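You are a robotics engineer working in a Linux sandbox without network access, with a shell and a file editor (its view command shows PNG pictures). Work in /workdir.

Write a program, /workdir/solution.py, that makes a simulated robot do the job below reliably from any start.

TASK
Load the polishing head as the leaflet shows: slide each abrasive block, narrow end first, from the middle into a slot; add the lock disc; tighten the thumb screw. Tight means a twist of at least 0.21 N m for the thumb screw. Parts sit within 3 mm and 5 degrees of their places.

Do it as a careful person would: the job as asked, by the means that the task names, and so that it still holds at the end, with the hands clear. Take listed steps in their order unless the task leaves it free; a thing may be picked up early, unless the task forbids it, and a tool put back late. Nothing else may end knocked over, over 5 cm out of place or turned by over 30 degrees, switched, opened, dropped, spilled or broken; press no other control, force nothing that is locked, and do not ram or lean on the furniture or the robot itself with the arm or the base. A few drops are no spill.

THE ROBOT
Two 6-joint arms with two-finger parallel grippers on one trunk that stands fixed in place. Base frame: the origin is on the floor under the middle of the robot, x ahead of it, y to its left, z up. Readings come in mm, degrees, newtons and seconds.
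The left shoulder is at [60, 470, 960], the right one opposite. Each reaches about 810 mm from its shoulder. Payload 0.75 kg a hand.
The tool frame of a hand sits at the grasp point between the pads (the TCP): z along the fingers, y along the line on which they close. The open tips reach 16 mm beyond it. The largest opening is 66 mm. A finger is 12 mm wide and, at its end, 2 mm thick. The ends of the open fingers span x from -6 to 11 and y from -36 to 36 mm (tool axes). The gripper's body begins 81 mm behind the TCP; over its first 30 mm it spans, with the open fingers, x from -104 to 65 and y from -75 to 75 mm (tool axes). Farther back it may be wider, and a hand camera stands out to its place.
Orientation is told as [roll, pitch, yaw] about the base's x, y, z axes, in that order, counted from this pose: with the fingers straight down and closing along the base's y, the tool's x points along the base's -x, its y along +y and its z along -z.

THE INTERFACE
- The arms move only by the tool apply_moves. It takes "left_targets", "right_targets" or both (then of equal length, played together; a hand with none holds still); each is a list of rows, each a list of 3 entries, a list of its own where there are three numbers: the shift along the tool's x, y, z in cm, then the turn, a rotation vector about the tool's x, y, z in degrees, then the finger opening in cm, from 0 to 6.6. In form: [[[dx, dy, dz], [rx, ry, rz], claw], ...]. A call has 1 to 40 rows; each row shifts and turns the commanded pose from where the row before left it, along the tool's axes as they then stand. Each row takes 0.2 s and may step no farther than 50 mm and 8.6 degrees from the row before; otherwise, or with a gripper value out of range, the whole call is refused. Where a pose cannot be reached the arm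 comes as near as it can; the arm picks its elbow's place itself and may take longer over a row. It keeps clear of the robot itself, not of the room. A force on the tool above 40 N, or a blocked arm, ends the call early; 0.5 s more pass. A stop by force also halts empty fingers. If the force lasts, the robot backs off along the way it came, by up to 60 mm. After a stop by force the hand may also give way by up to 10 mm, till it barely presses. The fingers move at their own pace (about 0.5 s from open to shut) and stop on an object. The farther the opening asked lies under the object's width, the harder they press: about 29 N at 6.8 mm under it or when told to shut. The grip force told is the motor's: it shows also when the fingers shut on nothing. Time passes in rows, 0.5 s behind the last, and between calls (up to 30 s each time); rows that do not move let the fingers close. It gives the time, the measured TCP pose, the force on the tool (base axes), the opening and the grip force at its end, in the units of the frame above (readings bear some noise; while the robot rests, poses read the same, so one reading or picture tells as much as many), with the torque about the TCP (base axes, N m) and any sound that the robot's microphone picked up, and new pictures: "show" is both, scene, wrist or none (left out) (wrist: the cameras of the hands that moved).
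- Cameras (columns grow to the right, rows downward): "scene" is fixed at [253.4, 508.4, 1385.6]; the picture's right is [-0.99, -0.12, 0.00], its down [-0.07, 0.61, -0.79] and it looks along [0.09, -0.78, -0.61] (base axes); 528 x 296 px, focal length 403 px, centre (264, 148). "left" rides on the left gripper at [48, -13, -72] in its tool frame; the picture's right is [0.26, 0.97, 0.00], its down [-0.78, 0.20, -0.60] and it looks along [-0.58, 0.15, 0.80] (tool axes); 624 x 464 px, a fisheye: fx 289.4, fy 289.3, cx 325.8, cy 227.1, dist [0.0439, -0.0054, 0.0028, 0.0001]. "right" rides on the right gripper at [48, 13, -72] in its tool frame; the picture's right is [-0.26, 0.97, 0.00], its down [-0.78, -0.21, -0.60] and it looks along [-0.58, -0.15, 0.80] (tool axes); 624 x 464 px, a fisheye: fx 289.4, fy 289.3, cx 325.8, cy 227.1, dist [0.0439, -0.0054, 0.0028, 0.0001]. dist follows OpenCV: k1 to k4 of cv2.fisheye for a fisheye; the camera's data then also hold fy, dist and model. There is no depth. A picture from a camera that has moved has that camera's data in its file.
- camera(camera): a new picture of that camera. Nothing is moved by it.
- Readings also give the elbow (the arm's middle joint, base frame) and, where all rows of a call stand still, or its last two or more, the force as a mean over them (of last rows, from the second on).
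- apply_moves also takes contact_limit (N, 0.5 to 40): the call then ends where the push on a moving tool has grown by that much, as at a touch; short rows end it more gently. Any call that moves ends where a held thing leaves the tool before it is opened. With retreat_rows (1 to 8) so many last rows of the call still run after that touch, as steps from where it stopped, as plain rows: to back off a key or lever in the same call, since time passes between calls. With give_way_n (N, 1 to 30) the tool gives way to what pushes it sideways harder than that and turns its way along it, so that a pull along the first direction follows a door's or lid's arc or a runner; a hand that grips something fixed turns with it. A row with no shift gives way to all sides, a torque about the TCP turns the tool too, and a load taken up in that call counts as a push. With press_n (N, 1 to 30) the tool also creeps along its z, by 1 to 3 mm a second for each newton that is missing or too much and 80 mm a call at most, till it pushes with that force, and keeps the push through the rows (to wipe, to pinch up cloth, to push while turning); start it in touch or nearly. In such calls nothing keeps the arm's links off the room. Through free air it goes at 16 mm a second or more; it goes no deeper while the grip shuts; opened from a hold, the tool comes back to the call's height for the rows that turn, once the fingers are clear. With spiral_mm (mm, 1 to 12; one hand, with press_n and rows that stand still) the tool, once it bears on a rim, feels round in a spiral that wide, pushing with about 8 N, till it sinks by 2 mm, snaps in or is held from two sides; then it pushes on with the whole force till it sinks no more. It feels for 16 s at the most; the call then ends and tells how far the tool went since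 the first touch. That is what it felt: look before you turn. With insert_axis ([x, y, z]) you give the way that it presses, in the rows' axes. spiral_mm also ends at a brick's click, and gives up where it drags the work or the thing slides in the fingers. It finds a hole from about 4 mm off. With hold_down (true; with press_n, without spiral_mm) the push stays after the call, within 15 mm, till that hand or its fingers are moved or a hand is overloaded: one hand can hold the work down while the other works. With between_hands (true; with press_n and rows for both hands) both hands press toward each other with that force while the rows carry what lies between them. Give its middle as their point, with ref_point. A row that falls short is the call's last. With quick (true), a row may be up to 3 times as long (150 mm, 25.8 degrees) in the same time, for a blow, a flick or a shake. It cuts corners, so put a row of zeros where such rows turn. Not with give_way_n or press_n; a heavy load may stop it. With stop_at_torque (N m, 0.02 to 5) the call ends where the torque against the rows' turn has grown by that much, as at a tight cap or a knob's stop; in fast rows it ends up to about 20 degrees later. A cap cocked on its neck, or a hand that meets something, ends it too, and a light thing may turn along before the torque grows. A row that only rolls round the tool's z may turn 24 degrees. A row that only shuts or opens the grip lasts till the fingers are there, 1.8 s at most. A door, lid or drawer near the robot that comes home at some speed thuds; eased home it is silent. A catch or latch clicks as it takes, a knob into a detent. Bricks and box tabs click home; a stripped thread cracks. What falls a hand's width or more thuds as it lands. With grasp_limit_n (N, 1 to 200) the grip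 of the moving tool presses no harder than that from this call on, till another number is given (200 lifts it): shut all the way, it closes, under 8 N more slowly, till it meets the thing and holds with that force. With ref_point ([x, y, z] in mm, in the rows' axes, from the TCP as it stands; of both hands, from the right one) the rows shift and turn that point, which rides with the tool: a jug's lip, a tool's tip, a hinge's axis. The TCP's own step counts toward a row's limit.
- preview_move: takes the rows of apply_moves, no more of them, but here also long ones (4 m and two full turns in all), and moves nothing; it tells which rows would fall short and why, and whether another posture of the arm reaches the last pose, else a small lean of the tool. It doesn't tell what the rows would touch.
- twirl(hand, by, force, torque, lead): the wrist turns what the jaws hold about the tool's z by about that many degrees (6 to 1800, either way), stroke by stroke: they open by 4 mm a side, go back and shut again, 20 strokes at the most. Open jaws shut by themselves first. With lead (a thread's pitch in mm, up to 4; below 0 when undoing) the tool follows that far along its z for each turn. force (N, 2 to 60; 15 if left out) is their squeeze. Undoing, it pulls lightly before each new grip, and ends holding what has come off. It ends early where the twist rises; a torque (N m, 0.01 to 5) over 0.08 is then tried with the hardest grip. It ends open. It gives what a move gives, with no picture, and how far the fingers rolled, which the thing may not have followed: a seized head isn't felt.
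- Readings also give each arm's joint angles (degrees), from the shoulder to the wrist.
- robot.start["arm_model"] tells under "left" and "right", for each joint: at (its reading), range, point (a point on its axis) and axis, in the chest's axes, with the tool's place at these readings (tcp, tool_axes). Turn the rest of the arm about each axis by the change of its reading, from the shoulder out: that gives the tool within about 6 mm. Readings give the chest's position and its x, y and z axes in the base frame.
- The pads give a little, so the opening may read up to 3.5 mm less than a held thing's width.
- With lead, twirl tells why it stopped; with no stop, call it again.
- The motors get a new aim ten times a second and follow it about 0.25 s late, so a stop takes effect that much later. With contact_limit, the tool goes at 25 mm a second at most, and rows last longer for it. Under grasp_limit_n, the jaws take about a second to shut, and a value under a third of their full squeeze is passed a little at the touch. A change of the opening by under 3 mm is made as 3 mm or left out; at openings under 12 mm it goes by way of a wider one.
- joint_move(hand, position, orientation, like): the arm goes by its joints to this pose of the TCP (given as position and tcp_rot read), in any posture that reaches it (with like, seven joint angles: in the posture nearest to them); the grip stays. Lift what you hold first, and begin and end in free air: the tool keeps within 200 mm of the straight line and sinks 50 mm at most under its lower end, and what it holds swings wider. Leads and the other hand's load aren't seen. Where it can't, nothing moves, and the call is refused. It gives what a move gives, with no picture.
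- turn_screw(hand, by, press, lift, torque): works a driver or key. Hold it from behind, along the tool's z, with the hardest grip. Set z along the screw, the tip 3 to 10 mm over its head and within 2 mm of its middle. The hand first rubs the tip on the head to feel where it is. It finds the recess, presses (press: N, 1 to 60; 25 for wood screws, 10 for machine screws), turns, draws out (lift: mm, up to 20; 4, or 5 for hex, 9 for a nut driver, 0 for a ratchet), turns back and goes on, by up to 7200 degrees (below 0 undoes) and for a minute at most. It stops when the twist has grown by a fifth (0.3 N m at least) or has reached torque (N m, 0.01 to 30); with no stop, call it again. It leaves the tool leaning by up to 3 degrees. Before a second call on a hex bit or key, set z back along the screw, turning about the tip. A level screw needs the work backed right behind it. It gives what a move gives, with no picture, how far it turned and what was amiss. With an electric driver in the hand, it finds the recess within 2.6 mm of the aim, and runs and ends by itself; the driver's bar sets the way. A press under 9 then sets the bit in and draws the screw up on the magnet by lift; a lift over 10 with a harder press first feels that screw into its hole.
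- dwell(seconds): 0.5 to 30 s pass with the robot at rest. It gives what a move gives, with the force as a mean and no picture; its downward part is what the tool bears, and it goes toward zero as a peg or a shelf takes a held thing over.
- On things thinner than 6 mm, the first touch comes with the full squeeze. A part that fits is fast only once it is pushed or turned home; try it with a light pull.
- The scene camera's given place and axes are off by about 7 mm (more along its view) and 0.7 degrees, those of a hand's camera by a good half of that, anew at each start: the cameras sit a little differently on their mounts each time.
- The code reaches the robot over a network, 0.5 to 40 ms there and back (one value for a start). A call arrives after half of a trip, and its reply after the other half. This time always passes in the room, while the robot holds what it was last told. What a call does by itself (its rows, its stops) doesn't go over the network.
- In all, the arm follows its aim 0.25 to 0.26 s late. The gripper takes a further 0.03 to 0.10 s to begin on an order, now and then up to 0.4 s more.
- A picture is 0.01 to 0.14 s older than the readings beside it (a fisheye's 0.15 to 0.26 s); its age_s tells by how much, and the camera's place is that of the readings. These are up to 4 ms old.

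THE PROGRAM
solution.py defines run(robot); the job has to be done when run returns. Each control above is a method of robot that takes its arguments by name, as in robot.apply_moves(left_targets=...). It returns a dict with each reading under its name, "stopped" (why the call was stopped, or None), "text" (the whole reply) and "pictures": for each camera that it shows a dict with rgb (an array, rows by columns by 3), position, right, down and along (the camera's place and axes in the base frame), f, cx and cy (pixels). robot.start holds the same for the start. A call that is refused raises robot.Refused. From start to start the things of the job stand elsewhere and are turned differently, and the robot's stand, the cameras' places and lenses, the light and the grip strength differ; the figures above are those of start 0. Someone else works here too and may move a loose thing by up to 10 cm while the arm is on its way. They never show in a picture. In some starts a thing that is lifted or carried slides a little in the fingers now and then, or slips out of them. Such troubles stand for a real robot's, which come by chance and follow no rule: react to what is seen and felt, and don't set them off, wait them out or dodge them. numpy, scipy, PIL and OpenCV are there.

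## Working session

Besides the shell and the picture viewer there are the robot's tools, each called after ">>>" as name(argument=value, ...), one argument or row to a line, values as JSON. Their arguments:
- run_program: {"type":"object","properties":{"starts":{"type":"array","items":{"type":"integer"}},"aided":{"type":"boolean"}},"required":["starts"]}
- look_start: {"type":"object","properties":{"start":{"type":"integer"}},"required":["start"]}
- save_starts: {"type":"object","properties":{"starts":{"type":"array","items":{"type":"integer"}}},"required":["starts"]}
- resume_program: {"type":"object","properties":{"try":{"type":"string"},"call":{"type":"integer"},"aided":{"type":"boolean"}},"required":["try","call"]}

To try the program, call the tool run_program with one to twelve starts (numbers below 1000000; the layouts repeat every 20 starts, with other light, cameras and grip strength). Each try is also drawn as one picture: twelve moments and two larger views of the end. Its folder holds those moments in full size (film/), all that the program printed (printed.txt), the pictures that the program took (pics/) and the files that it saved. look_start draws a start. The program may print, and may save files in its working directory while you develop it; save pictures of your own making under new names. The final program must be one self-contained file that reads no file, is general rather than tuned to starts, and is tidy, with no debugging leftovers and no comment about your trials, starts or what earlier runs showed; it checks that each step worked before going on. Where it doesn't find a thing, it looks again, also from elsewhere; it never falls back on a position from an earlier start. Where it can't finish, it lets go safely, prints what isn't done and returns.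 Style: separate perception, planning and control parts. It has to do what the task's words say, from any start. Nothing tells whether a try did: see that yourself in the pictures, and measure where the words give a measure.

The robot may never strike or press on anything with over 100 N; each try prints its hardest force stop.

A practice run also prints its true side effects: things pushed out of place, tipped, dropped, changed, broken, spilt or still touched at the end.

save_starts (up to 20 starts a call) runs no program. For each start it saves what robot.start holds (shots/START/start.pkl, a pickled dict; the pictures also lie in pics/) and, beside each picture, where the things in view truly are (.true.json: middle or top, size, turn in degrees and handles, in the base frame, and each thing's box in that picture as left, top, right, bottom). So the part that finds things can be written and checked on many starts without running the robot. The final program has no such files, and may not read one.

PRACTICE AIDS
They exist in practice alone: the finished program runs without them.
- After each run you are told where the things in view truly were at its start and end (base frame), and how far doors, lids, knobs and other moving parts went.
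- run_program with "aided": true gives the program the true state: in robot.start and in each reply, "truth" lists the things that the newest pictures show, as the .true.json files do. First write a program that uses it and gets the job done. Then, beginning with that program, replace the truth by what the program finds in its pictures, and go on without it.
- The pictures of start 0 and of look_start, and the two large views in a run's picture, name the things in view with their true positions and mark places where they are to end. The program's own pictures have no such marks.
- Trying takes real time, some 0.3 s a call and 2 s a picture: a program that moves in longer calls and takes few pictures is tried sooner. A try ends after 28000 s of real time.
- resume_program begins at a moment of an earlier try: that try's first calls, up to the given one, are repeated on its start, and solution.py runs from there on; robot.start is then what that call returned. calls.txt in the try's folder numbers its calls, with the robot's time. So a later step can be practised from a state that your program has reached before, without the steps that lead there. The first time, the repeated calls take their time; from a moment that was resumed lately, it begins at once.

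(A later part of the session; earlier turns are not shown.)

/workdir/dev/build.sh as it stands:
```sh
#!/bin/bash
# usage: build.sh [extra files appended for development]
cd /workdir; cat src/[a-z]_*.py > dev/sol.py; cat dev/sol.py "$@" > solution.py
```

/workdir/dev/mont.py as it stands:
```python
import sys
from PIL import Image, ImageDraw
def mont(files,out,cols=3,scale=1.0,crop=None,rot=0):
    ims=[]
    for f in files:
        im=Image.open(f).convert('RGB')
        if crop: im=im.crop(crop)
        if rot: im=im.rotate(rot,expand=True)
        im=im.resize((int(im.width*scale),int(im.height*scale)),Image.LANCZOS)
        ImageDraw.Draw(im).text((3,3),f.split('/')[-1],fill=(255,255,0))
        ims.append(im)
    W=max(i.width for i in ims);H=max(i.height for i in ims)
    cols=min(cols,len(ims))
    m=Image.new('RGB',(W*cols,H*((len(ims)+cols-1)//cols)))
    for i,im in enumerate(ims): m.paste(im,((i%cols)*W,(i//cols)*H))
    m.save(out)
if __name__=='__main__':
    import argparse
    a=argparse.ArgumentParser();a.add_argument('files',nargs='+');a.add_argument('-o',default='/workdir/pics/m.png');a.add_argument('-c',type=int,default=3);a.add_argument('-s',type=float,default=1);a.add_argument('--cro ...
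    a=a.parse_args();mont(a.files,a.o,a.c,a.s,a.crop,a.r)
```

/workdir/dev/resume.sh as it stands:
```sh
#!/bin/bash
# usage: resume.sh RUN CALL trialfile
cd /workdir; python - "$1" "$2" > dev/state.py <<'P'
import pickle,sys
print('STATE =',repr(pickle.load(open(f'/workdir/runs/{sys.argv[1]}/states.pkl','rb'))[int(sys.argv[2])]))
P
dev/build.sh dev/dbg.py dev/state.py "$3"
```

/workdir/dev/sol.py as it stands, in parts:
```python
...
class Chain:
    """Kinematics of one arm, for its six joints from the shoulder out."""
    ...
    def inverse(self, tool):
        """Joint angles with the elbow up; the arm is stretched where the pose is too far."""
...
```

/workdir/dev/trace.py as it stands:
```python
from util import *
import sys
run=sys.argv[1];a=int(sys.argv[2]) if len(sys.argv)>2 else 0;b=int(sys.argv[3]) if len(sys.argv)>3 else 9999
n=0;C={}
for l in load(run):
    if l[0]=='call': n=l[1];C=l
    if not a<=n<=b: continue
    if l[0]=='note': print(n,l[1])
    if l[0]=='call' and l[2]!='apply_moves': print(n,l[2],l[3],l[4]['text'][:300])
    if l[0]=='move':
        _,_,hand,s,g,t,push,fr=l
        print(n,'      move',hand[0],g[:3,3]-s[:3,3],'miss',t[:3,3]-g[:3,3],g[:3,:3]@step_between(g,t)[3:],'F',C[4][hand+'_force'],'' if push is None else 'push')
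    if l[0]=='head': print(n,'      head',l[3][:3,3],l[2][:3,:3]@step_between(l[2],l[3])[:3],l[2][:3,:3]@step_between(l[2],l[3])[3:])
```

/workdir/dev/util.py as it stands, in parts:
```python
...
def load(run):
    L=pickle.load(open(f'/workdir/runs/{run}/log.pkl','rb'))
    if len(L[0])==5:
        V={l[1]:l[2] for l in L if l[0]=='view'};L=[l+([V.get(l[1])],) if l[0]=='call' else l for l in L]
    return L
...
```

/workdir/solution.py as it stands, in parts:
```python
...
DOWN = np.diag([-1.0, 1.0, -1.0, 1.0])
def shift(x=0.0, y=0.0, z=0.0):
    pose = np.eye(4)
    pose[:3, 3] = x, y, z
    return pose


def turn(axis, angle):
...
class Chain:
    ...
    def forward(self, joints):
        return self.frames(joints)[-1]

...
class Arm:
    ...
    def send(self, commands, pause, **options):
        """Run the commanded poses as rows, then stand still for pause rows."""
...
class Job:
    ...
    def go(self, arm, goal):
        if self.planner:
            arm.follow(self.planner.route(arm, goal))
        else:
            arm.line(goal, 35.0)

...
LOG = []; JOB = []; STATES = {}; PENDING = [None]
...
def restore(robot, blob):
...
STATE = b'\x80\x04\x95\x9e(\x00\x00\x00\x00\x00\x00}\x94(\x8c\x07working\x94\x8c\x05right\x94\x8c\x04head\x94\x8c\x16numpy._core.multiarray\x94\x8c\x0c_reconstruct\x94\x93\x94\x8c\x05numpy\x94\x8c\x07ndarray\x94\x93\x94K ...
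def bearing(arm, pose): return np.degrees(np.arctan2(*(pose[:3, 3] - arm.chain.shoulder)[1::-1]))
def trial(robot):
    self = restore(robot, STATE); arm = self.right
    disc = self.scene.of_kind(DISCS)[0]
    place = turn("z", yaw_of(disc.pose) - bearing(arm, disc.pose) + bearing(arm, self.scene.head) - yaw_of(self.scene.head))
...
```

>>> resume_program(
  try="011_start8",
  call=228,
  aided=true,
)

```text
start 8: the program ran to its end; ended at 571 s after 35 calls; force stops 0; side effects: ph lock is still touched; picture: runs/012_start8/film.png
truly, at the start (base frame, mm): abrasive block middle [317.0, 148.0, 740.0], turned -74.0 degrees; abrasive block middle [288.0, 64.0, 740.0], turned 50.0 degrees; abrasive block middle [299.0, -23.0, 740.0], turned 96.0 degrees; abrasive block middle [296.0, -140.0, 740.0], turned 14.0 degrees; abrasive block middle [317.0, -274.0, 740.0], turned -173.0 degrees; abrasive block middle [389.0, -294.0, 740.0], turned 36.0 degrees; lock disc middle [404.0, 53.0, 729.0], turned -91.0 degrees; thumb screw middle [449.0, 155.0, 744.0], turned -92.0 degrees; screw holder middle [449.0, 155.0, 734.0], turned -89.0 degrees; polishing head middle [475.0, -110.0, 746.0], turned -90.0 degrees; laid stone strip middle [553.0, 102.0, 728.0], turned 44.0 degrees; laid stone strip middle [566.0, 154.0, 728.0], turned -46.0 degrees; laid stone strip middle [577.0, 101.0, 728.0], turned 44.0 degrees; laid stone strip middle [555.0, 207.0, 728.0], turned 44.0 degrees; laid stone strip middle [590.0, 153.0, 728.0], turned -46.0 degrees; laid stone strip middle [601.0, 101.0, 728.0], turned 44.0 degrees
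truly, at the end (base frame, mm): abrasive block middle [418.0, -144.0, 784.0], turned -150.0 degrees; abrasive block middle [532.0, -76.0, 784.0], turned 30.0 degrees; abrasive block middle [533.0, -143.0, 784.0], turned -30.0 degrees; abrasive block middle [490.0, -89.0, 784.0], turned 113.0 degrees; abrasive block middle [418.0, -78.0, 784.0], turned 150.0 degrees; abrasive block middle [475.0, -176.0, 784.0], turned -90.0 degrees; lock disc middle [479.0, -111.0, 816.0], turned -115.0 degrees; thumb screw middle [449.0, 155.0, 744.0], turned -92.0 degrees; polishing head middle [475.0, -110.0, 746.0], turned -90.0 degrees; laid stone strip middle [553.0, 102.0, 728.0], turned 44.0 degrees; laid stone strip middle [577.0, 101.0, 728.0], turned 44.0 degrees; laid stone strip middle [601.0, 101.0, 728.0], turned 44.0 degrees; leaflet middle [759.0, -145.0, 853.0], turned -90.0 degrees; laid stone strip middle [624.0, 100.0, 728.0], turned 44.0 degrees; screw holder middle [449.0, 155.0, 734.0], turned -89.0 degrees; laid stone strip middle [648.0, 100.0, 728.0], turned 44.0 degrees
0 take right lock disc [415.77  54.92 714.5 ] 0 lead 0.0 spin 30 lean 16 False
3   seen True [-8.14 -2.21  4.92  0.01 -0.08 -0.  ] 0.0
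5   seen False [0. 0. 0. 0. 0. 0.] 0.0
6 take right lock disc [407.67  52.71 719.5 ] 0 lead 0.0 spin 30 lean 16 False
9   seen True [ 0.65  0.02 -0.12 -0.07  0.15  0.  ] 0.0
15   seen False [-0. -0.  0. -0.  0. -0.] 0.0
16 take right lock disc [408.31  52.74 719.37] 0 lead 0.0 spin 30 lean 16 False
19   seen True [-0.51 -0.03 -0.01  0.14 -0.21 -0.  ] 0.0
23   seen True [-0.37 -0.16  0.35 -0.02  0.16 -0.  ] 0.0
33   shut 31.7 [-0.63 -0.48 -0.42 -0.2   0.22  0.08]
35   held [  8.32   5.08   1.23  18.22 -32.2   -0.07] 0.59 103 30.7
35   above [  7.86   2.79  43.52  16.92 -31.74   0.03]
Traceback (most recent call last):
  File "solution.py", line 1400, in run
    try: globals().get('trial', _run)(spy)
         ~~~~~~~~~~~~~~~~~~~~~~~~~~~~^^^^^
  File "solution.py", line 1416, in trial
    self.align(arm, shift(z=height) @ place, (within, within, 2, 1.5, 1.5, 180))
    ~~~~~~~~~~^^^^^^^^^^^^^^^^^^^^^^^^^^^^^^^^^^^^^^^^^^^^^^^^^^^^^^^^^^^^^^^^^^
  File "solution.py", line 1245, in align
    goal = self.tool_for(arm, place)
  File "solution.py", line 1239, in tool_for
    raise Setback("the part lies in the fingers so that its place is out of reach")
<run_path>.Setback: the part lies in the fingers so that its place is out of reach

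calls 35 robot time 571.2 cpu 3
```

```bash
cd /workdir/dev; OMP_NUM_THREADS=1 python trace.py 012_start8 | cut -c1-170; ls ../runs/012_start8/pics/*.png; cd ..; python dev/mont.py runs/012_start8/pics/*right.png -c 3 -s 0.8 -r 180
```

```text
0 take right lock disc [415.77  54.92 714.5 ] 0 lead 0.0 spin 30 lean 16 False
1       move r [ -1.96 201.67 -44.54] miss [-0.46 -0.53 -0.97] [-0.15  0.23  0.17] F [1.8, 1.4, 2.4] 
3   seen True [-8.14 -2.21  4.92  0.01 -0.08 -0.  ] 0.0
4       move r [ -7.86  -1.46 -37.45] miss [ 0.57 -0.37 -0.92] [-0.04  0.18 -0.14] F [2.0, 2.1, 3.4] 
5   seen False [0. 0. 0. 0. 0. 0.] 0.0
6       move r [ 0.  0. 45.] miss [-0.44 -1.24 -2.53] [ 0.   -0.15  0.12] F [3.7, 4.8, -4.7] 
6 take right lock disc [407.67  52.71 719.5 ] 0 lead 0.0 spin 30 lean 16 False
7       move r [0.06 1.82 3.94] miss [ 0.08 -0.88  0.04] [-0.18  0.06  0.02] F [-8.7, -14.1, 1.0] 
9   seen True [ 0.65  0.02 -0.12 -0.07  0.15  0.  ] 0.0
10       move r [  0.78   0.48 -45.29] miss [-0.28  1.56  2.14] [ 0.2  -0.11 -0.03] F [-7.9, -12.8, 2.9] 
11       move r [ 0.19 -1.55 -2.09] miss [-0.93  0.43 -1.62] [0.13 0.2  0.02] F [7.7, 10.8, -0.1] 
12       move r [ 0.95 -0.4   1.59] miss [ 0.71 -1.17 -1.11] [-0.22 -0.19 -0.31] F [-0.6, -1.9, -2.6] 
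13       move r [-0.59  1.3   0.78] miss [0.77 1.9  4.5 ] [ 0.28 -0.12 -0.02] F [-3.8, -5.9, -1.4] 
14       move r [-0.93 -2.05 -4.14] miss [-0.05  0.23 -1.55] [ 0.3  -0.13  0.25] F [9.0, 13.4, -0.2] 
15   seen False [-0. -0.  0. -0.  0. -0.] 0.0
16       move r [-0. -0. 45.] miss [ -0.96  -3.69 -11.38] [-1.39  0.55 -0.07] F [1.3, 2.2, -4.8] 
16 take right lock disc [408.31  52.74 719.37] 0 lead 0.0 spin 30 lean 16 False
17       move r [ 1.13  3.45 12.87] miss [-0.44  0.42  1.04] [0.12 0.05 0.27] F [11.1, 17.8, -3.4] 
19   seen True [-0.51 -0.03 -0.01  0.14 -0.21 -0.  ] 0.0
20       move r [ -0.11  -0.37 -46.13] miss [0.03 0.57 3.94] [ 0.24 -0.37 -0.09] F [-7.6, -12.4, 3.6] 
21       move r [-0.14 -0.61 -3.89] miss [0.28 1.92 2.29] [ 0.5  -0.04  0.03] F [-0.2, -1.1, 2.7] 
22       move r [-0.37 -2.02 -2.02] miss [-0.45  0.86  0.59] [ 0.23  0.12 -0.01] F [4.4, 6.7, -1.4] 
23   seen True [-0.37 -0.16  0.35 -0.02  0.16 -0.  ] 0.0
24       move r [ 0.32 -0.78 -0.47] miss [ 0.29 -0.77 -1.01] [-0.12 -0.05 -0.04] F [-9.3, -13.7, 3.5] 
25       move r [-0.17  0.89  0.68] miss [0.05 0.91 2.79] [ 0.03  0.14 -0.23] F [-6.9, -11.6, 1.4] 
26       move r [-0.16 -1.02 -2.47] miss [-0.28  0.4  -1.2 ] [ 0.21 -0.05  0.14] F [5.0, 8.3, -1.1] 
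27       move r [ 0.27 -0.41  1.22] miss [0.37 0.76 1.67] [0.14 0.07 0.01] F [-1.6, -0.9, -0.4] 
28       move r [-0.5 -0.7 -1.6] miss [-0.05 -0.04 -1.99] [ 0.13 -0.13  0.11] F [8.5, 14.1, 0.5] 
29       move r [ 0.19 -0.02  1.93] miss [-0.88 -1.09 -1.66] [-0.16  0.1   0.02] F [-5.5, -8.7, 0.1] 
30       move r [0.75 1.23 1.55] miss [0.42 0.06 2.17] [-0.19  0.04 -0.03] F [-6.9, -10.6, 0.3] 
31       move r [-0.31 -0.2  -2.06] miss [0.61 0.77 2.18] [ 0.06 -0.11  0.07] F [1.6, 1.5, 0.8] 
32       move r [-0.61 -0.79 -2.17] miss [0.28 0.5  0.57] [ 0.03 -0.07  0.09] F [5.1, 9.2, 0.0] 
33   shut 31.7 [-0.63 -0.48 -0.42 -0.2   0.22  0.08]
34       move r [  73.33 -163.29   96.87] miss [ -2.1   -2.38 -10.82] [-1.    0.89 -0.04] F [11.5, 10.0, -9.1] 
35       head [ 478.58 -110.61  763.44] [-1.07 -0.37  1.83] [0.11 0.1  0.14]
35   held [  8.32   5.08   1.23  18.22 -32.2   -0.07] 0.59 103 30.7
35   above [  7.86   2.79  43.52  16.92 -31.74   0.03]
../runs/012_start8/pics/270_right.png
../runs/012_start8/pics/273_right.png
../runs/012_start8/pics/275_right.png
../runs/012_start8/pics/280_right.png
../runs/012_start8/pics/286_right.png
../runs/012_start8/pics/290_right.png
../runs/012_start8/pics/294_right.png
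../runs/012_start8/pics/307_right.png
```

View /workdir/pics/m.png

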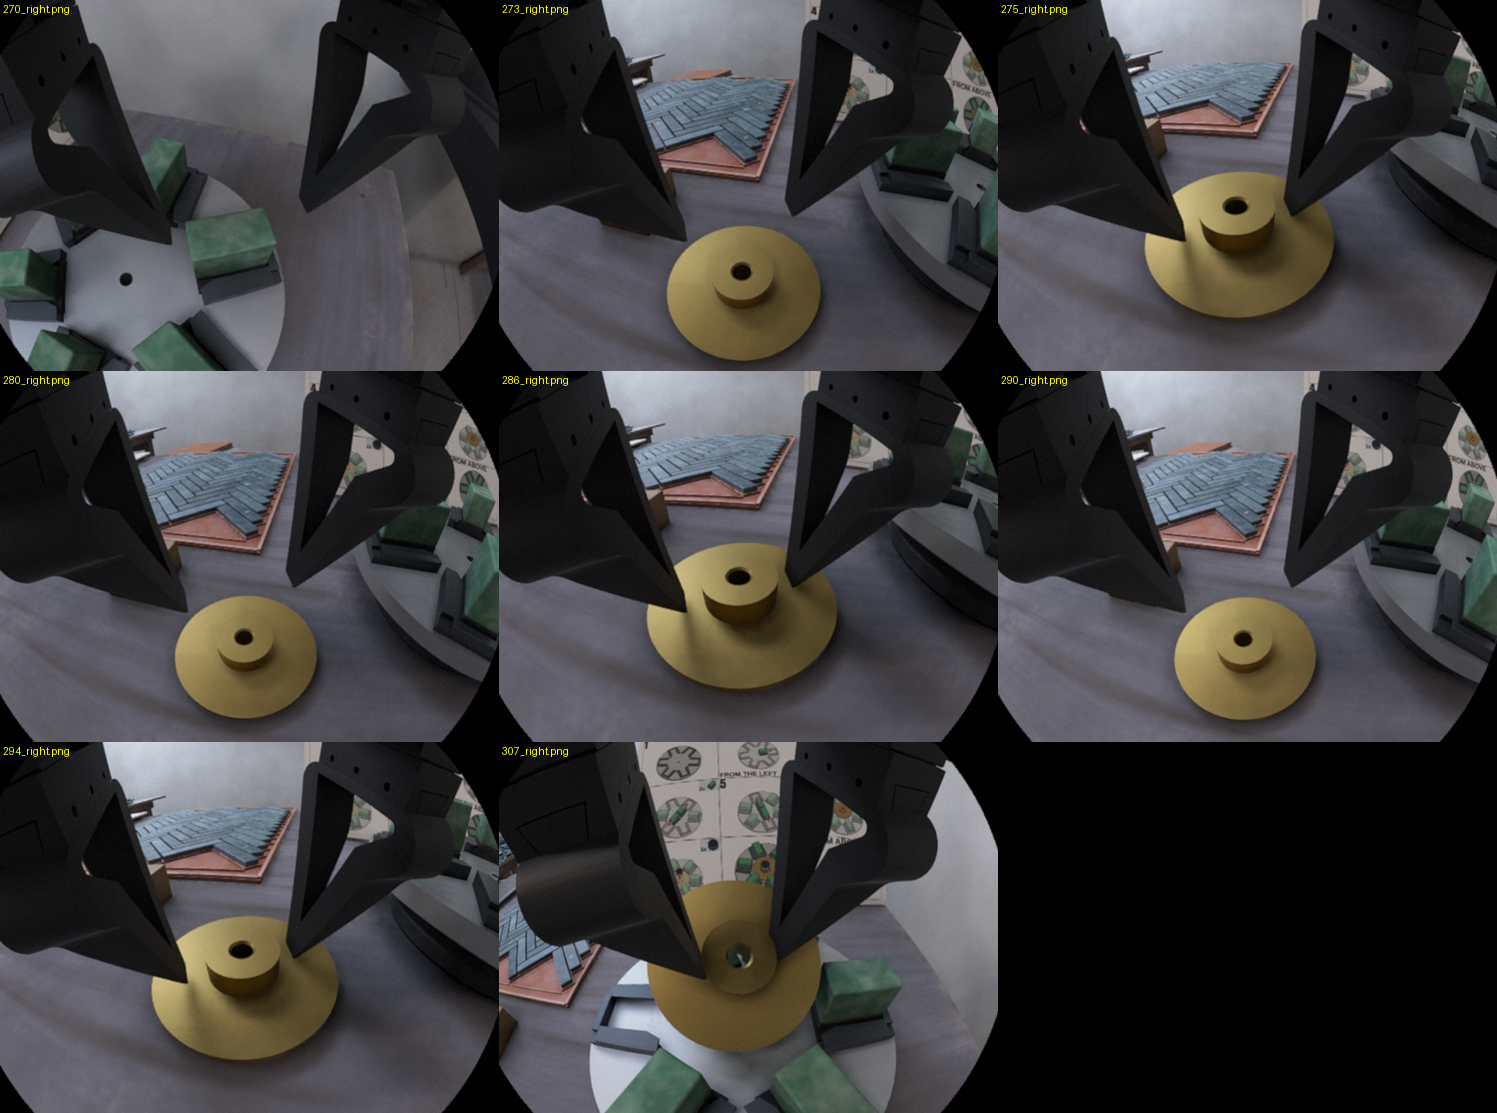

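```bash
cd /workdir/dev; cat > t14.py <<'E'
from util import *
import sys
ch=Chain('right')
for run,a,b in (('011_start8',20,110),('012_start8',0,40)):
  for l in load(run):
    if l[0]=='call': C=l
    if l[0]=='move' and l[2]=='right' and a<=l[1]<=b:
        _,n,hand,s,g,t,push,fr=l
        qs,qg,qt=[ch.inverse(x) for x in (s,g,t)]
        print(n,'q',qg[1:3].round(),'dq',(qg-qs).clip(-9,9),'miss',qt-qg,'c',fr['centre'][1:3],'h',fr['half'],'P' if push is not None else '')
E
OMP_NUM_THREADS=1 python t14.py
```

```text
31 q [28. 72.] dq [ 9.    9.   -9.    2.85  3.43 -9.  ] miss [ 0.23  0.33  0.54 -0.08 -0.17  0.22] c [-0.58 -0.57] h [0.23 0.47 0.43 0.15 0.15 0.35] 
33 q [  2. 110.] dq [-8.37 -9.    9.    0.08 -9.   -0.22] miss [-0.11  0.01 -0.18  0.06 -0.11 -0.49] c [-0.56 -0.42] h [0.22 0.46 0.45 0.15 0.14 0.35] 
35 q [ 24. 113.] dq [-9.    9.    2.93 -0.06 -9.   -8.35] miss [ 0.14  0.05 -0.17 -0.3   0.05  0.35] c [-0.48 -0.28] h [0.22 0.46 0.44 0.13 0.14 0.35] 
38 q [ 30. 113.] dq [-0.26  6.17  0.61  1.41 -6.67 -1.67] miss [-0.02 -0.11 -0.1   0.13  0.02  0.38] c [-0.39 -0.23] h [0.22 0.46 0.44 0.12 0.14 0.35] 
40 q [ 30. 113.] dq [ 0.03  0.21 -0.08  0.01  0.22 -0.45] miss [-0.02 -0.06 -0.11  0.09 -0.04 -0.31] c [-0.35 -0.14] h [0.22 0.46 0.41 0.11 0.15 0.35] 
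41 q [ 30. 113.] dq [ 0.    0.12 -0.    0.    0.21  0.22] miss [-0.03  0.17 -0.23  0.03  0.24 -0.05] c [-0.45  0.26] h [0.22 0.46 0.34 0.11 0.13 0.36] 
44 q [47. 65.] dq [ 9.    9.   -9.   -1.27  9.    9.  ] miss [-0.15  0.56 -0.03 -0.04  0.19  0.02] c [-1.    0.21] h [0.22 0.46 0.34 0.1  0.13 0.36] 
46 q [48. 67.] dq [ 0.4   0.06  1.42 -0.72 -2.43  0.33] miss [ 0.09  0.02 -0.11  0.    0.16  0.37] c [-1.02  0.29] h [0.22 0.46 0.34 0.1  0.14 0.36] 
48 q [48. 67.] dq [-0.    0.39  0.74 -0.26 -1.53 -0.2 ] miss [-0.04 -0.27 -0.32  0.16  0.43 -0.43] c [-1.02  0.29] h [0.22 0.46 0.34 0.1  0.14 0.36] P
49 q [48. 67.] dq [0. 0. 0. 0. 0. 0.] miss [ 0.01  0.01 -0.02 -0.    0.01  0.01] c [-1.02  0.29] h [0.22 0.46 0.34 0.1  0.14 0.36] P
51 q [44. 65.] dq [-0.   -3.86 -1.85  0.03  5.71 -0.08] miss [-0.03  0.44  0.4  -0.02 -0.25 -0.27] c [-1.27 -0.05] h [0.22 0.55 0.4  0.11 0.17 0.32] 
52 q [47. 61.] dq [ 0.33  3.12 -5.14 -1.65  4.37 -9.  ] miss [ 0.04 -0.57  0.35 -0.11 -0.59  0.3 ] c [-0.76 -0.32] h [0.22 0.57 0.38 0.1  0.15 0.31] 
55 q [50. 62.] dq [ 0.03  3.11  0.94  0.04 -4.01  0.01] miss [-0.01  0.16 -0.19  0.18  0.22 -0.02] c [-0.83 -0.18] h [0.22 0.57 0.39 0.08 0.15 0.31] 
56 q [44. 75.] dq [-4.87 -6.7   9.   -0.48 -7.36 -4.46] miss [ 0.24  0.64 -0.63  0.18  0.41 -0.61] c [-0.83 -0.18] h [0.22 0.57 0.39 0.08 0.15 0.31] P
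57 q [45. 73.] dq [ 0.49  0.1  -1.04 -0.13  0.55  1.28] miss [-0.05 -0.04 -0.02 -0.02  0.34 -0.17] c [-0.82 -0.14] h [0.22 0.57 0.38 0.08 0.1  0.31] 
58 q [41. 72.] dq [ 0.04 -3.22 -1.16  0.11  4.09 -0.06] miss [-0.05  0.46 -0.21  0.25  0.02 -0.36] c [-1.18  0.02] h [0.22 0.65 0.38 0.06 0.1  0.26] 
60 q [ 28. 106.] dq [ 9.   -9.    9.    2.32 -9.    2.59] miss [ 0.09 -0.31  0.12 -0.14 -0.06  0.33] c [-0.95 -0.11] h [0.22 0.66 0.37 0.06 0.09 0.25] 
63 q [ 33. 106.] dq [-0.27  5.9   0.74  0.76 -6.76 -0.26] miss [-0.01 -0.1   0.01 -0.29  0.01 -0.4 ] c [-0.87 -0.12] h [0.22 0.66 0.37 0.06 0.09 0.22] 
65 q [ 33. 106.] dq [-0.02  0.1  -0.05  0.44 -0.06  0.26] miss [ 0.04  0.1  -0.44  0.1   0.28  0.17] c [-0.92  0.14] h [0.22 0.66 0.3  0.06 0.1  0.19] 
66 q [ 33. 106.] dq [ 0.    0.    0.24 -0.22  0.   -0.  ] miss [-0.08 -0.    0.08  0.22 -0.18 -0.1 ] c [-0.9   0.09] h [0.22 0.66 0.29 0.09 0.09 0.19] 
68 q [54. 51.] dq [-9.    9.   -9.   -0.73  9.   -9.  ] miss [-0.04  0.14  0.29 -0.25 -0.25  0.23] c [-1.03 -0.08] h [0.22 0.66 0.29 0.09 0.09 0.2 ] 
70 q [55. 52.] dq [-0.38  0.31  1.38  1.38 -2.2  -1.34] miss [ 0.02  0.42 -0.77  0.09  0.67  0.26] c [-1.26  0.44] h [0.22 0.65 0.3  0.08 0.1  0.2 ] 
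72 q [56. 52.] dq [-0.08  0.24  0.75  0.21 -1.29 -0.67] miss [ 0.05 -0.14 -0.51 -0.2   0.85  0.21] c [-1.26  0.44] h [0.22 0.65 0.3  0.08 0.1  0.2 ] P
73 q [55. 52.] dq [0. 0. 0. 0. 0. 0.] miss [ 0.01  0.   -0.02 -0.02  0.31 -0.17] c [-1.26  0.44] h [0.22 0.65 0.3  0.08 0.1  0.2 ] P
75 q [52. 49.] dq [ 0.   -3.3  -2.42 -0.03  5.72  0.13] miss [-0.05  0.6  -0.4   0.1   0.47 -0.17] c [-1.76  0.67] h [0.22 0.73 0.27 0.09 0.04 0.22] 
76 q [45. 65.] dq [ 2.05 -7.64  9.   -4.88 -9.   -9.  ] miss [ 0.01 -0.58  0.4  -0.14 -0.32  0.02] c [-1.21  0.23] h [0.22 0.75 0.26 0.09 0.03 0.22] 
79 q [48. 67.] dq [-0.06  3.35  1.09 -0.3  -4.02  0.52] miss [-0.17 -0.13  0.09  0.27  0.19 -0.38] c [-1.1   0.15] h [0.19 0.75 0.26 0.09 0.04 0.22] 
80 q [58. 47.] dq [ 4.24  9.   -9.   -0.55  9.    3.98] miss [-0.15  0.29  0.02 -0.13  0.08 -0.03] c [-1.1   0.15] h [0.19 0.75 0.26 0.09 0.04 0.22] P
81 q [56. 51.] dq [-0.39 -2.1   3.38  0.16 -1.71 -0.42] miss [ 0.11  0.45 -0.14 -0.02 -0.18  0.21] c [-1.39  0.19] h [0.2  0.82 0.26 0.09 0.03 0.25] 
82 q [54. 49.] dq [-0.12 -3.15 -1.48  0.14  4.48 -0.54] miss [ 0.03  0.01  0.19  0.07 -0.07  0.12] c [-1.39  0.07] h [0.2  0.82 0.28 0.09 0.04 0.25] 
85 q [42. 77.] dq [ 9.   -9.    9.    3.86 -8.94  9.  ] miss [-0.06 -0.46  0.56 -0.09 -0.71 -0.26] c [-0.94 -0.5 ] h [0.2  0.83 0.27 0.09 0.02 0.26] 
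88 q [47. 79.] dq [ 0.18  4.71  0.85 -0.31 -5.4  -0.03] miss [-0.11  0.08 -0.23  0.04  0.35  0.04] c [-0.96 -0.33] h [0.2  0.83 0.27 0.09 0.03 0.26] 
90 q [47. 79.] dq [ 0.11 -0.29  0.59 -0.   -0.68  0.13] miss [ 0.07  0.13 -0.55 -0.03  0.66  0.17] c [-1.06  0.05] h [0.2  0.86 0.28 0.09 0.03 0.24] 
91 q [47. 79.] dq [ 0.    0.    0.31 -0.15 -0.37  0.  ] miss [ 0.05 -0.02  0.31 -0.06 -0.48  0.05] c [-1.07 -0.15] h [0.2  0.86 0.27 0.09 0.03 0.24] 
94 q [52. 56.] dq [-9.    4.92 -9.    0.96  9.   -9.  ] miss [ 0.08  0.05  0.37  0.08 -0.36 -0.42] c [-1.17 -0.44] h [0.2  0.86 0.27 0.09 0.03 0.23] 
96 q [53. 56.] dq [ 0.07  1.39 -0.77 -0.17 -0.3   0.18] miss [-0.01  0.16  0.11 -0.24  0.2   0.25] c [-1.26 -0.52] h [0.21 0.85 0.29 0.05 0.03 0.2 ] 
97 q [53. 56.] dq [ 0.    0.   -0.36  0.27  0.   -0.26] miss [ 0.03 -0.04 -0.34 -0.15 -0.17  0.3 ] c [-1.27 -0.31] h [0.21 0.85 0.27 0.07 0.03 0.23] 
98 q [53. 56.] dq [ 0.    0.    0.36  0.08  0.2  -0.25] miss [ 0.02 -0.03  0.18  0.15  0.12  0.07] c [-1.26 -0.4 ] h [0.21 0.85 0.24 0.06 0.02 0.24] 
99 q [53. 56.] dq [ 0.   -0.   -0.13 -0.2  -0.17 -0.  ] miss [-0.05 -0.01 -0.12  0.03  0.27  0.01] c [-1.27 -0.33] h [0.21 0.85 0.22 0.07 0.06 0.24] 
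101 q [53. 56.] dq [-0.02  0.4   0.69  0.15 -1.35 -0.16] miss [ 0.05 -0.26 -0.33 -0.17  0.64  0.16] c [-1.27 -0.33] h [0.21 0.85 0.22 0.07 0.06 0.24] P
102 q [53. 56.] dq [0. 0. 0. 0. 0. 0.] miss [-0.01  0.02 -0.03  0.21 -0.23 -0.08] c [-1.27 -0.33] h [0.21 0.85 0.22 0.07 0.06 0.24] P
104 q [50. 54.] dq [ 0.   -3.44 -2.26 -0.01  5.7   0.04] miss [-0.05 -0.1   0.17  0.05 -0.13  0.02] c [-1.16 -0.46] h [0.21 0.85 0.23 0.07 0.07 0.23] 
105 q [50. 55.] dq [ 0.47  0.55  1.29 -3.24 -3.68  9.  ] miss [-0.01  0.3  -0.82  0.11  0.57 -0.06] c [-1.43  0.29] h [0.21 0.84 0.25 0.07 0.08 0.23] 
108 q [53. 56.] dq [ 0.06  2.74  1.03 -0.37 -3.51  0.38] miss [-0.06 -0.02  0.1   0.37 -0.03 -0.39] c [-1.43  0.21] h [0.21 0.84 0.25 0.07 0.08 0.24] 
109 q [60. 43.] dq [-5.05  6.58 -9.   -0.17  5.64 -5.06] miss [ 0.33  0.46 -0.61 -0.14  0.58  0.54] c [-1.43  0.21] h [0.21 0.84 0.25 0.07 0.08 0.24] P
110 q [59. 46.] dq [ 0.38 -1.68  2.84  0.11 -1.55  0.23] miss [ 0.1   0.22 -0.31 -0.27  0.09  0.29] c [-1.47  0.26] h [0.2  0.87 0.25 0.11 0.08 0.23] 
1 q [63. 40.] dq [ 9.    9.   -9.   -8.79 -3.2  -9.  ] miss [-0.04  0.11 -0.09  0.2   0.19 -0.29] c [-1.14 -0.61] h [0.21 0.78 0.3  0.07 0.11 0.23] 
4 q [64. 45.] dq [ 0.63  1.5   4.47 -0.82 -6.14  1.92] miss [-0.1   0.25 -0.35  0.16  0.23 -0.05] c [-1.32 -0.29] h [0.21 0.77 0.3  0.07 0.11 0.23] 
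6 q [60. 44.] dq [-0.   -4.46  0.04  0.38  4.37 -0.75] miss [ 0.01 -0.3   1.12 -0.18 -0.9   0.06] c [-1.04 -1.09] h [0.21 0.75 0.41 0.09 0.2  0.24] 
7 q [60. 45.] dq [ 0.06  0.06 -0.89  0.13  0.73 -0.12] miss [-0.04 -0.03  0.03 -0.02  0.18 -0.08] c [-1.01 -1.11] h [0.21 0.75 0.41 0.09 0.19 0.23] 
10 q [65. 44.] dq [-0.1   4.77 -0.62 -0.12 -4.08  0.55] miss [ 0.1  -0.1  -0.19 -0.02  0.08  0.13] c [-0.93 -0.96] h [0.22 0.76 0.4  0.09 0.2  0.22] 
11 q [65. 44.] dq [ 0.    0.    0.42 -0.33 -0.26  0.17] miss [ 0.01  0.12  0.06  0.26 -0.2  -0.06] c [-1.49 -0.99] h [0.22 0.74 0.39 0.1  0.19 0.22] 
12 q [65. 44.] dq [ 0.   -0.   -0.31 -0.28  0.43  0.07] miss [ 0.01  0.08  0.08 -0.41 -0.    0.46] c [-1.49 -1.03] h [0.22 0.74 0.4  0.09 0.19 0.21] 
13 q [65. 44.] dq [-0.    0.   -0.16  0.38 -0.   -0.45] miss [ 0.02 -0.16 -0.54  0.08  0.39 -0.04] c [-0.87 -0.71] h [0.22 0.63 0.38 0.08 0.15 0.21] 
14 q [65. 44.] dq [ 0.    0.    0.8  -0.14 -0.54  0.11] miss [-0.02 -0.17  0.7   0.05 -0.9  -0.17] c [-0.32 -1.22] h [0.22 0.6  0.29 0.08 0.05 0.22] 
16 q [60. 45.] dq [ 0.   -4.49  0.08  0.4   4.36 -0.78] miss [-0.01  1.51 -0.99 -0.22  0.97 -0.03] c [-1.62 -0.47] h [0.22 0.61 0.24 0.1  0.02 0.22] 
17 q [60. 44.] dq [-0.1  -1.23  0.04  0.6   0.07 -0.15] miss [-0.   -0.18  0.17  0.18 -0.1  -0.32] c [-1.49 -0.57] h [0.22 0.61 0.22 0.09 0.02 0.21] 
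20 q [64. 45.] dq [ 0.09  4.3   0.56 -0.76 -4.89  1.31] miss [ 0.1  -0.67  0.66 -0.31 -0.35  0.36] c [-1.04 -1.07] h [0.21 0.68 0.26 0.07 0.02 0.18] 
21 q [64. 46.] dq [ 0.    0.38  0.   -0.09 -0.24 -0.  ] miss [-0.01 -0.18 -0.04  0.24 -0.25 -0.08] c [-0.93 -1.08] h [0.21 0.69 0.26 0.08 0.02 0.18] 
22 q [64. 46.] dq [ 0.    0.    0.36 -0.23  0.    0.1 ] miss [ 0.   -0.05 -0.01  0.24 -0.08 -0.06] c [-0.93 -1.08] h [0.21 0.69 0.26 0.08 0.02 0.18] 
24 q [64. 45.] dq [-0.12  0.51 -1.07  0.32  1.11 -0.42] miss [-0.02  0.04  0.11 -0.14 -0.07  0.08] c [-0.97 -1.14] h [0.21 0.69 0.28 0.1  0.03 0.19] 
25 q [64. 45.] dq [ 0.    0.   -0.13  0.19  0.   -0.13] miss [ 0.01  0.03 -0.64  0.15  0.68  0.1 ] c [-0.97 -0.75] h [0.21 0.69 0.25 0.09 0.02 0.2 ] 
26 q [64. 45.] dq [ 0.    0.    0.5  -0.16 -0.47 -0.09] miss [ 0.01 -0.05  0.39  0.06 -0.56 -0.08] c [-0.96 -1.  ] h [0.21 0.69 0.2  0.1  0.02 0.2 ] 
27 q [64. 45.] dq [ 0.    0.   -0.27 -0.1   0.45  0.12] miss [-0.04 -0.01 -0.31  0.18  0.22 -0.14] c [-0.96 -0.81] h [0.21 0.69 0.17 0.11 0.02 0.22] 
28 q [64. 45.] dq [ 0.   -0.    0.3  -0.   -0.21  0.  ] miss [ 0.01 -0.    0.44 -0.08 -0.62  0.01] c [-0.95 -1.09] h [0.21 0.69 0.13 0.11 0.02 0.22] 
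29 q [64. 45.] dq [ 0.   -0.   -0.42 -0.    0.59  0.  ] miss [ 0.01 -0.06  0.42 -0.01 -0.18  0.02] c [-0.95 -1.34] h [0.21 0.69 0.17 0.11 0.04 0.22] 
30 q [64. 45.] dq [-0.    0.   -0.27  0.   -0.   -0.  ] miss [-0.01  0.05 -0.57 -0.02  0.7  -0.06] c [-0.95 -0.99] h [0.21 0.69 0.14 0.11 0.02 0.22] 
31 q [64. 45.] dq [ 0.    0.    0.43  0.   -0.54  0.11] miss [ 0.01 -0.05 -0.32 -0.03  0.25 -0.09] c [-0.96 -0.8 ] h [0.21 0.69 0.18 0.11 0.05 0.22] 
32 q [64. 45.] dq [ 0.    0.    0.42  0.   -0.35  0.13] miss [ 0.01  0.04 -0.18 -0.02  0.07 -0.08] c [-0.96 -0.69] h [0.21 0.69 0.19 0.11 0.05 0.22] 
34 q [38. 76.] dq [-9.   -9.    9.   -0.29 -4.6   0.45] miss [ 0.02  1.18 -0.13 -0.13  0.29  0.08] c [-2.05 -0.55] h [0.21 0.73 0.19 0.11 0.06 0.22] 
```

```bash
cd /workdir; for r in 002_start1 003_start8 004_start11 005_start9 006_start9 007_start8 008_start9; do echo "=== $r"; awk '/^def run/{f=1} f' runs/$r/solution.py | tail -42 | cut -c1-190; done | head -230
```

```text
=== 002_start1
=== 003_start8
def run(robot):
    print(robot.start.keys())
    tr=robot.start.get('truth'); print(tr)
    L=Arm(robot,'left');R=Arm(robot,'right')
    L.go([300,380,1000],rpy2R([0,0,0]))
    log=[]
    def shot(p,r,**k):
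        o=R.go(p,rpy2R(r),show='wrist',**k); log.append(o); return o
    o=shot([400,-110,950],[0,0,0]); print(o['text']); print(o.get('truth'))
    shot([560,-130,900],[0,-20,0])
    shot([620,-130,880],[0,-15,0])
    shot([475,-110,900],[0,25,0])
    shot([475,-110,830],[0,20,0])
    shot([475,-110,790],[0,0,0])
    shot([440,-110,790],[0,-20,0])
    shot([326,-39,800],[0,0,0])
    shot([326,-39,790],[0,0,60])
    shot([412,59,790],[0,0,0])
    shot([446,161,800],[0,0,0])
    robot.camera(camera='scene')
    pickle.dump(log,open('log.pkl','wb'))
=== 004_start11
def run(robot):
    log=[]
    L=Arm(robot,'left',log);R=Arm(robot,'right',log)
    L.go([300,380,1000],ori(0))
    H=np.array([425,-210,0.])
    def shot(p,yaw,lean=0,**k):
        return R.go(p,ori(yaw,lean),show='wrist',**k)
    for yaw in (0,-60,60,120):
        shot(H+[0,0,880],yaw,15)
    for yaw in (150,90,30,-30,-90):
        shot(H+[0,0,800],yaw,0)
    for yaw,lean in ((-90,20),(-30,20),(-30,-20),(30,-20),(30,20),(90,-20),(90,-35)):
        shot(H+[0,0,805],yaw,lean)
    shot(H+[0,0,880],0,0)
    B=np.array([276,-168,0.])
    shot(B+[0,0,850],0,0)
    for yaw,lean,z in ((92,0,785),(92,25,785),(92,-25,785),(2,0,785),(2,-25,790),(-88,0,785),(-88,-25,790),(45,-25,790)):
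        shot(B+[0,0,z],yaw,lean)
    shot(B+[0,0,850],0,0)
    R.go([300,-380,1000],ori(0))
    D=np.array([331,157,0.]);S=np.array([409,60,0.])
    for p,yaw,lean in ((D+[0,0,850],0,0),(D+[0,0,780],0,0),(D+[0,0,780],-45,-30),(S+[0,0,800],-45,0),(S+[0,0,790],-45,-30),(S+[0,0,790],-45,0),(S+[0,0,900],0,0)):
        L.go(p,ori(yaw,lean),show='wrist')
    pickle.dump(log,open('log.pkl','wb'))
=== 005_start9
def run(robot):
    log=[]
    L=Arm(robot,'left',log);R=Arm(robot,'right',log)
    L.go([300,380,1000],ori(0))
    H=np.array([475,-160,0.])
    R.go(H+[0,0,900],ori(30,0),show='wrist')
    print(robot.preview_move(right_targets=[[[0,0,0],[0,0,0],6.6]])['text'])
    for g in (6.6,4.4,3.2,2.2,1.0,0):
        R.go(H+[0,0,800],ori(30,10),g=g,show='wrist',hold=6)
    R.go(H+[0,0,830],ori(30,0),g=6.6)
    q0=ik('right',R.p,R.R)
    seq=list(np.arange(0,2.01,.25))+list(np.arange(1.75,-2.01,-.25))+list(np.arange(-1.75,2.01,.25))+[-2,2,0,-2,0,2,-1,1,-.5,.5,0]
    for s in seq:
        R.go(*fk('right',q0+s*np.array([1,1,0,-1,1,1,1])),hold=2)
    for k in range(3):
        o=robot.dwell(seconds=2);print(o['right_joint angles'],o['right_position'])
    o=robot.joint_move(hand='right',position=[450,-160,860],orientation=[0,0,-60]);print(o['text'])
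    R.p=np.array([450,-160,860.]);R.R=ori(-60)
    R.go(R.p,R.R)
    R.go(H+[0,0,830],ori(0,0))
    R.go(H+[0,0,860],ori(0,0))
    R.go(H+[0,0,830],ori(0,0))
    o=robot.apply_moves(right_targets=[[[0,0,1],[0,0,0],6.6]]*9,contact_limit=4);print(o['text'])
    print(robot.preview_move(right_targets=[[[0,0,0],[0,0,0],6.6]])['text'])
    o=robot.apply_moves(right_targets=[[[0,0,0],[0,0,0],6.6]]*3);print(o['right_position'],o['right_force'])
    o=robot.apply_moves(right_targets=[[[0,0,-1],[0,0,0],6.6]]*5+[[[0,0,0],[0,0,0],6.6]]*2);print(o['right_position'],o['right_force'])
    pickle.dump(log,open('log.pkl','wb'))
=== 006_start9
def run(robot):
    log=[]
    L=Arm(robot,'left',log);R=Arm(robot,'right',log)
    L.go([300,380,1000],ori(0))
    H=np.array([475,-160,830.])
    R.go(H,ori(35,0))
    for k in range(6): R.go(H,ori(35,0))
    u=Rz(35)
    for ax in range(3):
        for s in list(range(1,9))+list(range(7,-9,-1))+list(range(-7,1)):
            R.go(H+u[:,ax]*s*(1,1,2)[ax],ori(35,0),hold=2)
    # decaying dither
    for tgt in (H+[20,0,0],H+[0,20,30],H+[-30,0,-20],H+[0,0,0],H+[0,0,20],H):
        R.go(tgt,ori(35,0))
        q0=ik('right',tgt,ori(35,0));pc,Rc=R.p,R.R;rows=[]
        for a in (1.5,1.5,-1.3,-1.3,1.1,1.1,-.9,-.9,.7,.7,-.5,-.5,.3,.3,-.15,0,0,0):
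            pp,RR=fk('right',q0+a*np.array([.5,1,0,-1,.5,.5,.6]))
            rows.append([list(Rc.T@(pp-pc)/10),list(np.degrees(Rot.from_matrix(Rc.T@RR).as_rotvec())),6.6]);pc,Rc=pp,RR
        robot.apply_moves(right_targets=rows)
        R.go(tgt,ori(35,0))
    pickle.dump(log,open('log.pkl','wb'))
=== 007_start8
        done=0
        for t in list({tuple(t['centre']):t for l in LOG if l[0]=='view' for t in l[7] if t['name'] in('abrasive block','lock disc','screw holder')}.values()):
            p=np.array(t['centre'])
            if (p[1]>0)!=(h=='left'): continue
            for spin in ((0,90) if t['name'].startswith('ab') else (0,)):
                y=wrap(t['yaw']+spin,180)
                g=aim([p[0],p[1],720],85,y,0)
                if arm.slack(g)>0 and apart(g,head)>150:
                    swing(arm,shift(z=60)@g);arm.line(g);arm.look();arm.line(shift(z=60)@g)

# ---- development only ----
import pickle, time
np.set_printoptions(suppress=True, linewidth=200, precision=2)
LOG = []
class Spy:
    def __init__(s, robot):
        s._r = robot; s.n = 0; s.start = robot.start; s.Refused = robot.Refused; s.truth = robot.start.get('truth'); s.last = robot.start
    def __getattr__(s, name):
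        f = getattr(s._r, name)
        def call(**kw):
            o = f(**kw); s.n += 1; s.last = o
            if o.get('truth'): s.truth = o['truth']
            if o.get('stopped'): print(f'  #{s.n} STOP', o['stopped'])
            for line in o['text'].splitlines():
                if line.startswith(('sound', 'heard', 'note')) or 'thud' in line or 'click' in line or 'crack' in line or 'short' in line: print(f'  #{s.n} TEXT', line[:200])
            LOG.append(('call', s.n, name, {k: v for k, v in kw.items() if 'targets' not in k}, {k: v for k, v in o.items() if k not in ('pictures', 'truth')}))
            return o
        return call
_view = Arm.view
def _spy_view(self):
    v = _view(self); v.n = self.robot.n
    LOG.append(('view', self.robot.n, self.hand, v.tool, self.mount, self.width, self.reading, self.robot.truth))
    return v
Arm.view = _spy_view
_run = run
def run(robot):
    import traceback
    spy = Spy(robot); t = time.process_time()
    try: _run(spy)
    except Exception: traceback.print_exc(); print(traceback.format_exc()[-900:])
    print('calls', spy.n, 'robot time', spy.last['time_s'], 'cpu', round(time.process_time() - t))
    pickle.dump(LOG, open('log.pkl', 'wb'))
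=== 008_start9
    for g in (shift(475,-160,830)@turn('z',30)@DOWN,):
        swing(arm,g);q0=arm.joints
        for mode in range(3):
          for k in range(36):
            goal=q0+rng.normal(size=6)*(.15 if k%2 else .6);a=arm.joints
            arm.follow([a+s*(goal-a) for s in eased((.3,2,.3)[mode])])
            cmd=arm.chain.inverse(arm.command);b=arm.joints
            if mode==2: arm.send([],5)
            LOG.append(('srv',mode,a,goal,cmd,b,arm.joints,arm.friction.centre,arm.friction.half))

# ---- development only ----
import pickle, time
np.set_printoptions(suppress=True, linewidth=200, precision=2)
LOG = []
class Spy:
    def __init__(s, robot):
        s._r = robot; s.n = 0; s.start = robot.start; s.Refused = robot.Refused; s.truth = robot.start.get('truth'); s.last = robot.start
    def __getattr__(s, name):
        f = getattr(s._r, name)
        def call(**kw):
            o = f(**kw); s.n += 1; s.last = o
            if o.get('truth'): s.truth = o['truth']
            if o.get('stopped'): print(f'  #{s.n} STOP', o['stopped'])
            for line in o['text'].splitlines():
                if line.startswith(('sound', 'heard', 'note')) or 'thud' in line or 'click' in line or 'crack' in line or 'short' in line: print(f'  #{s.n} TEXT', line[:200])
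            LOG.append(('call', s.n, name, {k: v for k, v in kw.items() if 'targets' not in k}, {k: v for k, v in o.items() if k not in ('pictures', 'truth')}, list(o.get('pictures') or ()))
            return o
        return call
_view = Arm.view
def _spy_view(self):
    v = _view(self); v.n = self.robot.n
    LOG.append(('view', self.robot.n, self.hand, v.tool, self.mount, self.width, self.reading, self.robot.truth))
    return v
Arm.view = _spy_view
_run = run
def run(robot):
    import traceback
    spy = Spy(robot); t = time.process_time()
    try: _run(spy)
    except Exception: traceback.print_exc(); print(traceback.format_exc()[-900:])
    print('calls', spy.n, 'robot time', spy.last['time_s'], 'cpu', round(time.process_time() - t))
    pickle.dump(LOG, open('log.pkl', 'wb'))awk: fatal: cannot open file `runs/002_start1/solution.py' for reading: No such file or directory
```

```bash
cd /workdir; cat > dev/tr2.py <<'E'
def trial(robot):
    self = restore(robot, STATE); arm = self.right
    rng = np.random.default_rng(0)
    g = shift(490, -100, 870) @ turn("z", 40) @ DOWN
    self.go(arm, g)
    print(robot.preview_move(right_targets=[[[0, 0, 0], [0, 0, 0], 6.2]])['text'])
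    q0 = arm.chain.inverse(arm.command)
    def rec(tag): LOG.append(('srv', tag, arm.chain.inverse(arm.command), arm.reading, arm.reply['right_force']))
    # staircases of one joint, then with a kick about the tool's z
    for kick in (0, 1):
        for j, step in ((2, 0.08), (4, 0.05)):
            q = q0.copy()
            arm.send([arm.chain.forward(q - np.eye(6)[j] * 2), arm.chain.forward(q - np.eye(6)[j])], 1)
            arm.send([arm.chain.forward(q)], 1)
            for k in range(16):
                q[j] += step
                c = arm.chain.forward(q)
                arm.send([c] + [c @ turn("z", a) for a in (1, 0, 1, 0) if kick], 1); rec((kick, j))
E
dev/resume.sh 011_start8 228 dev/tr2.py; python -c "import runpy;runpy.run_path('solution.py')"
```

```text
(no output)
```

>>> resume_program(
  try="011_start8",
  call=228,
)

```text
start 8: the program ran to its end; ended at 614 s after 74 calls; force stops 0; side effects: none; picture: runs/013_start8/film.png
truly, at the start (base frame, mm): abrasive block middle [317.0, 148.0, 740.0], turned -74.0 degrees; abrasive block middle [288.0, 64.0, 740.0], turned 50.0 degrees; abrasive block middle [299.0, -23.0, 740.0], turned 96.0 degrees; abrasive block middle [296.0, -140.0, 740.0], turned 14.0 degrees; abrasive block middle [317.0, -274.0, 740.0], turned -173.0 degrees; abrasive block middle [389.0, -294.0, 740.0], turned 36.0 degrees; lock disc middle [404.0, 53.0, 729.0], turned -91.0 degrees; thumb screw middle [449.0, 155.0, 744.0], turned -92.0 degrees; screw holder middle [449.0, 155.0, 734.0], turned -89.0 degrees; polishing head middle [475.0, -110.0, 746.0], turned -90.0 degrees; laid stone strip middle [553.0, 102.0, 728.0], turned 44.0 degrees; laid stone strip middle [566.0, 154.0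, 728.0], turned -46.0 degrees; laid stone strip middle [577.0, 101.0, 728.0], turned 44.0 degrees; laid stone strip middle [555.0, 207.0, 728.0], turned 44.0 degrees; laid stone strip middle [590.0, 153.0, 728.0], turned -46.0 degrees; laid stone strip middle [601.0, 101.0, 728.0], turned 44.0 degrees
truly, at the end (base frame, mm): abrasive block middle [418.0, -144.0, 784.0], turned -150.0 degrees; abrasive block middle [532.0, -76.0, 784.0], turned 30.0 degrees; abrasive block middle [533.0, -143.0, 784.0], turned -30.0 degrees; abrasive block middle [476.0, -44.0, 784.0], turned 90.0 degrees; abrasive block middle [418.0, -76.0, 784.0], turned 150.0 degrees; abrasive block middle [475.0, -176.0, 784.0], turned -90.0 degrees; lock disc middle [404.0, 53.0, 729.0], turned -91.0 degrees; thumb screw middle [449.0, 155.0, 744.0], turned -92.0 degrees; polishing head middle [475.0, -110.0, 746.0], turned -90.0 degrees; laid stone strip middle [553.0, 102.0, 728.0], turned 44.0 degrees; laid stone strip middle [577.0, 101.0, 728.0], turned 44.0 degrees; laid stone strip middle [601.0, 101.0, 728.0], turned 44.0 degrees; leaflet middle [759.0, -145.0, 853.0], turned -90.0 degrees; laid stone strip middle [624.0, 100.0, 728.0], turned 44.0 degrees; screw holder middle [449.0, 155.0, 734.0], turned -89.0 degrees; laid stone strip middle [648.0, 100.0, 728.0], turned 44.0 degrees
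every row is in reach
calls 74 robot time 614.4 cpu 0
```

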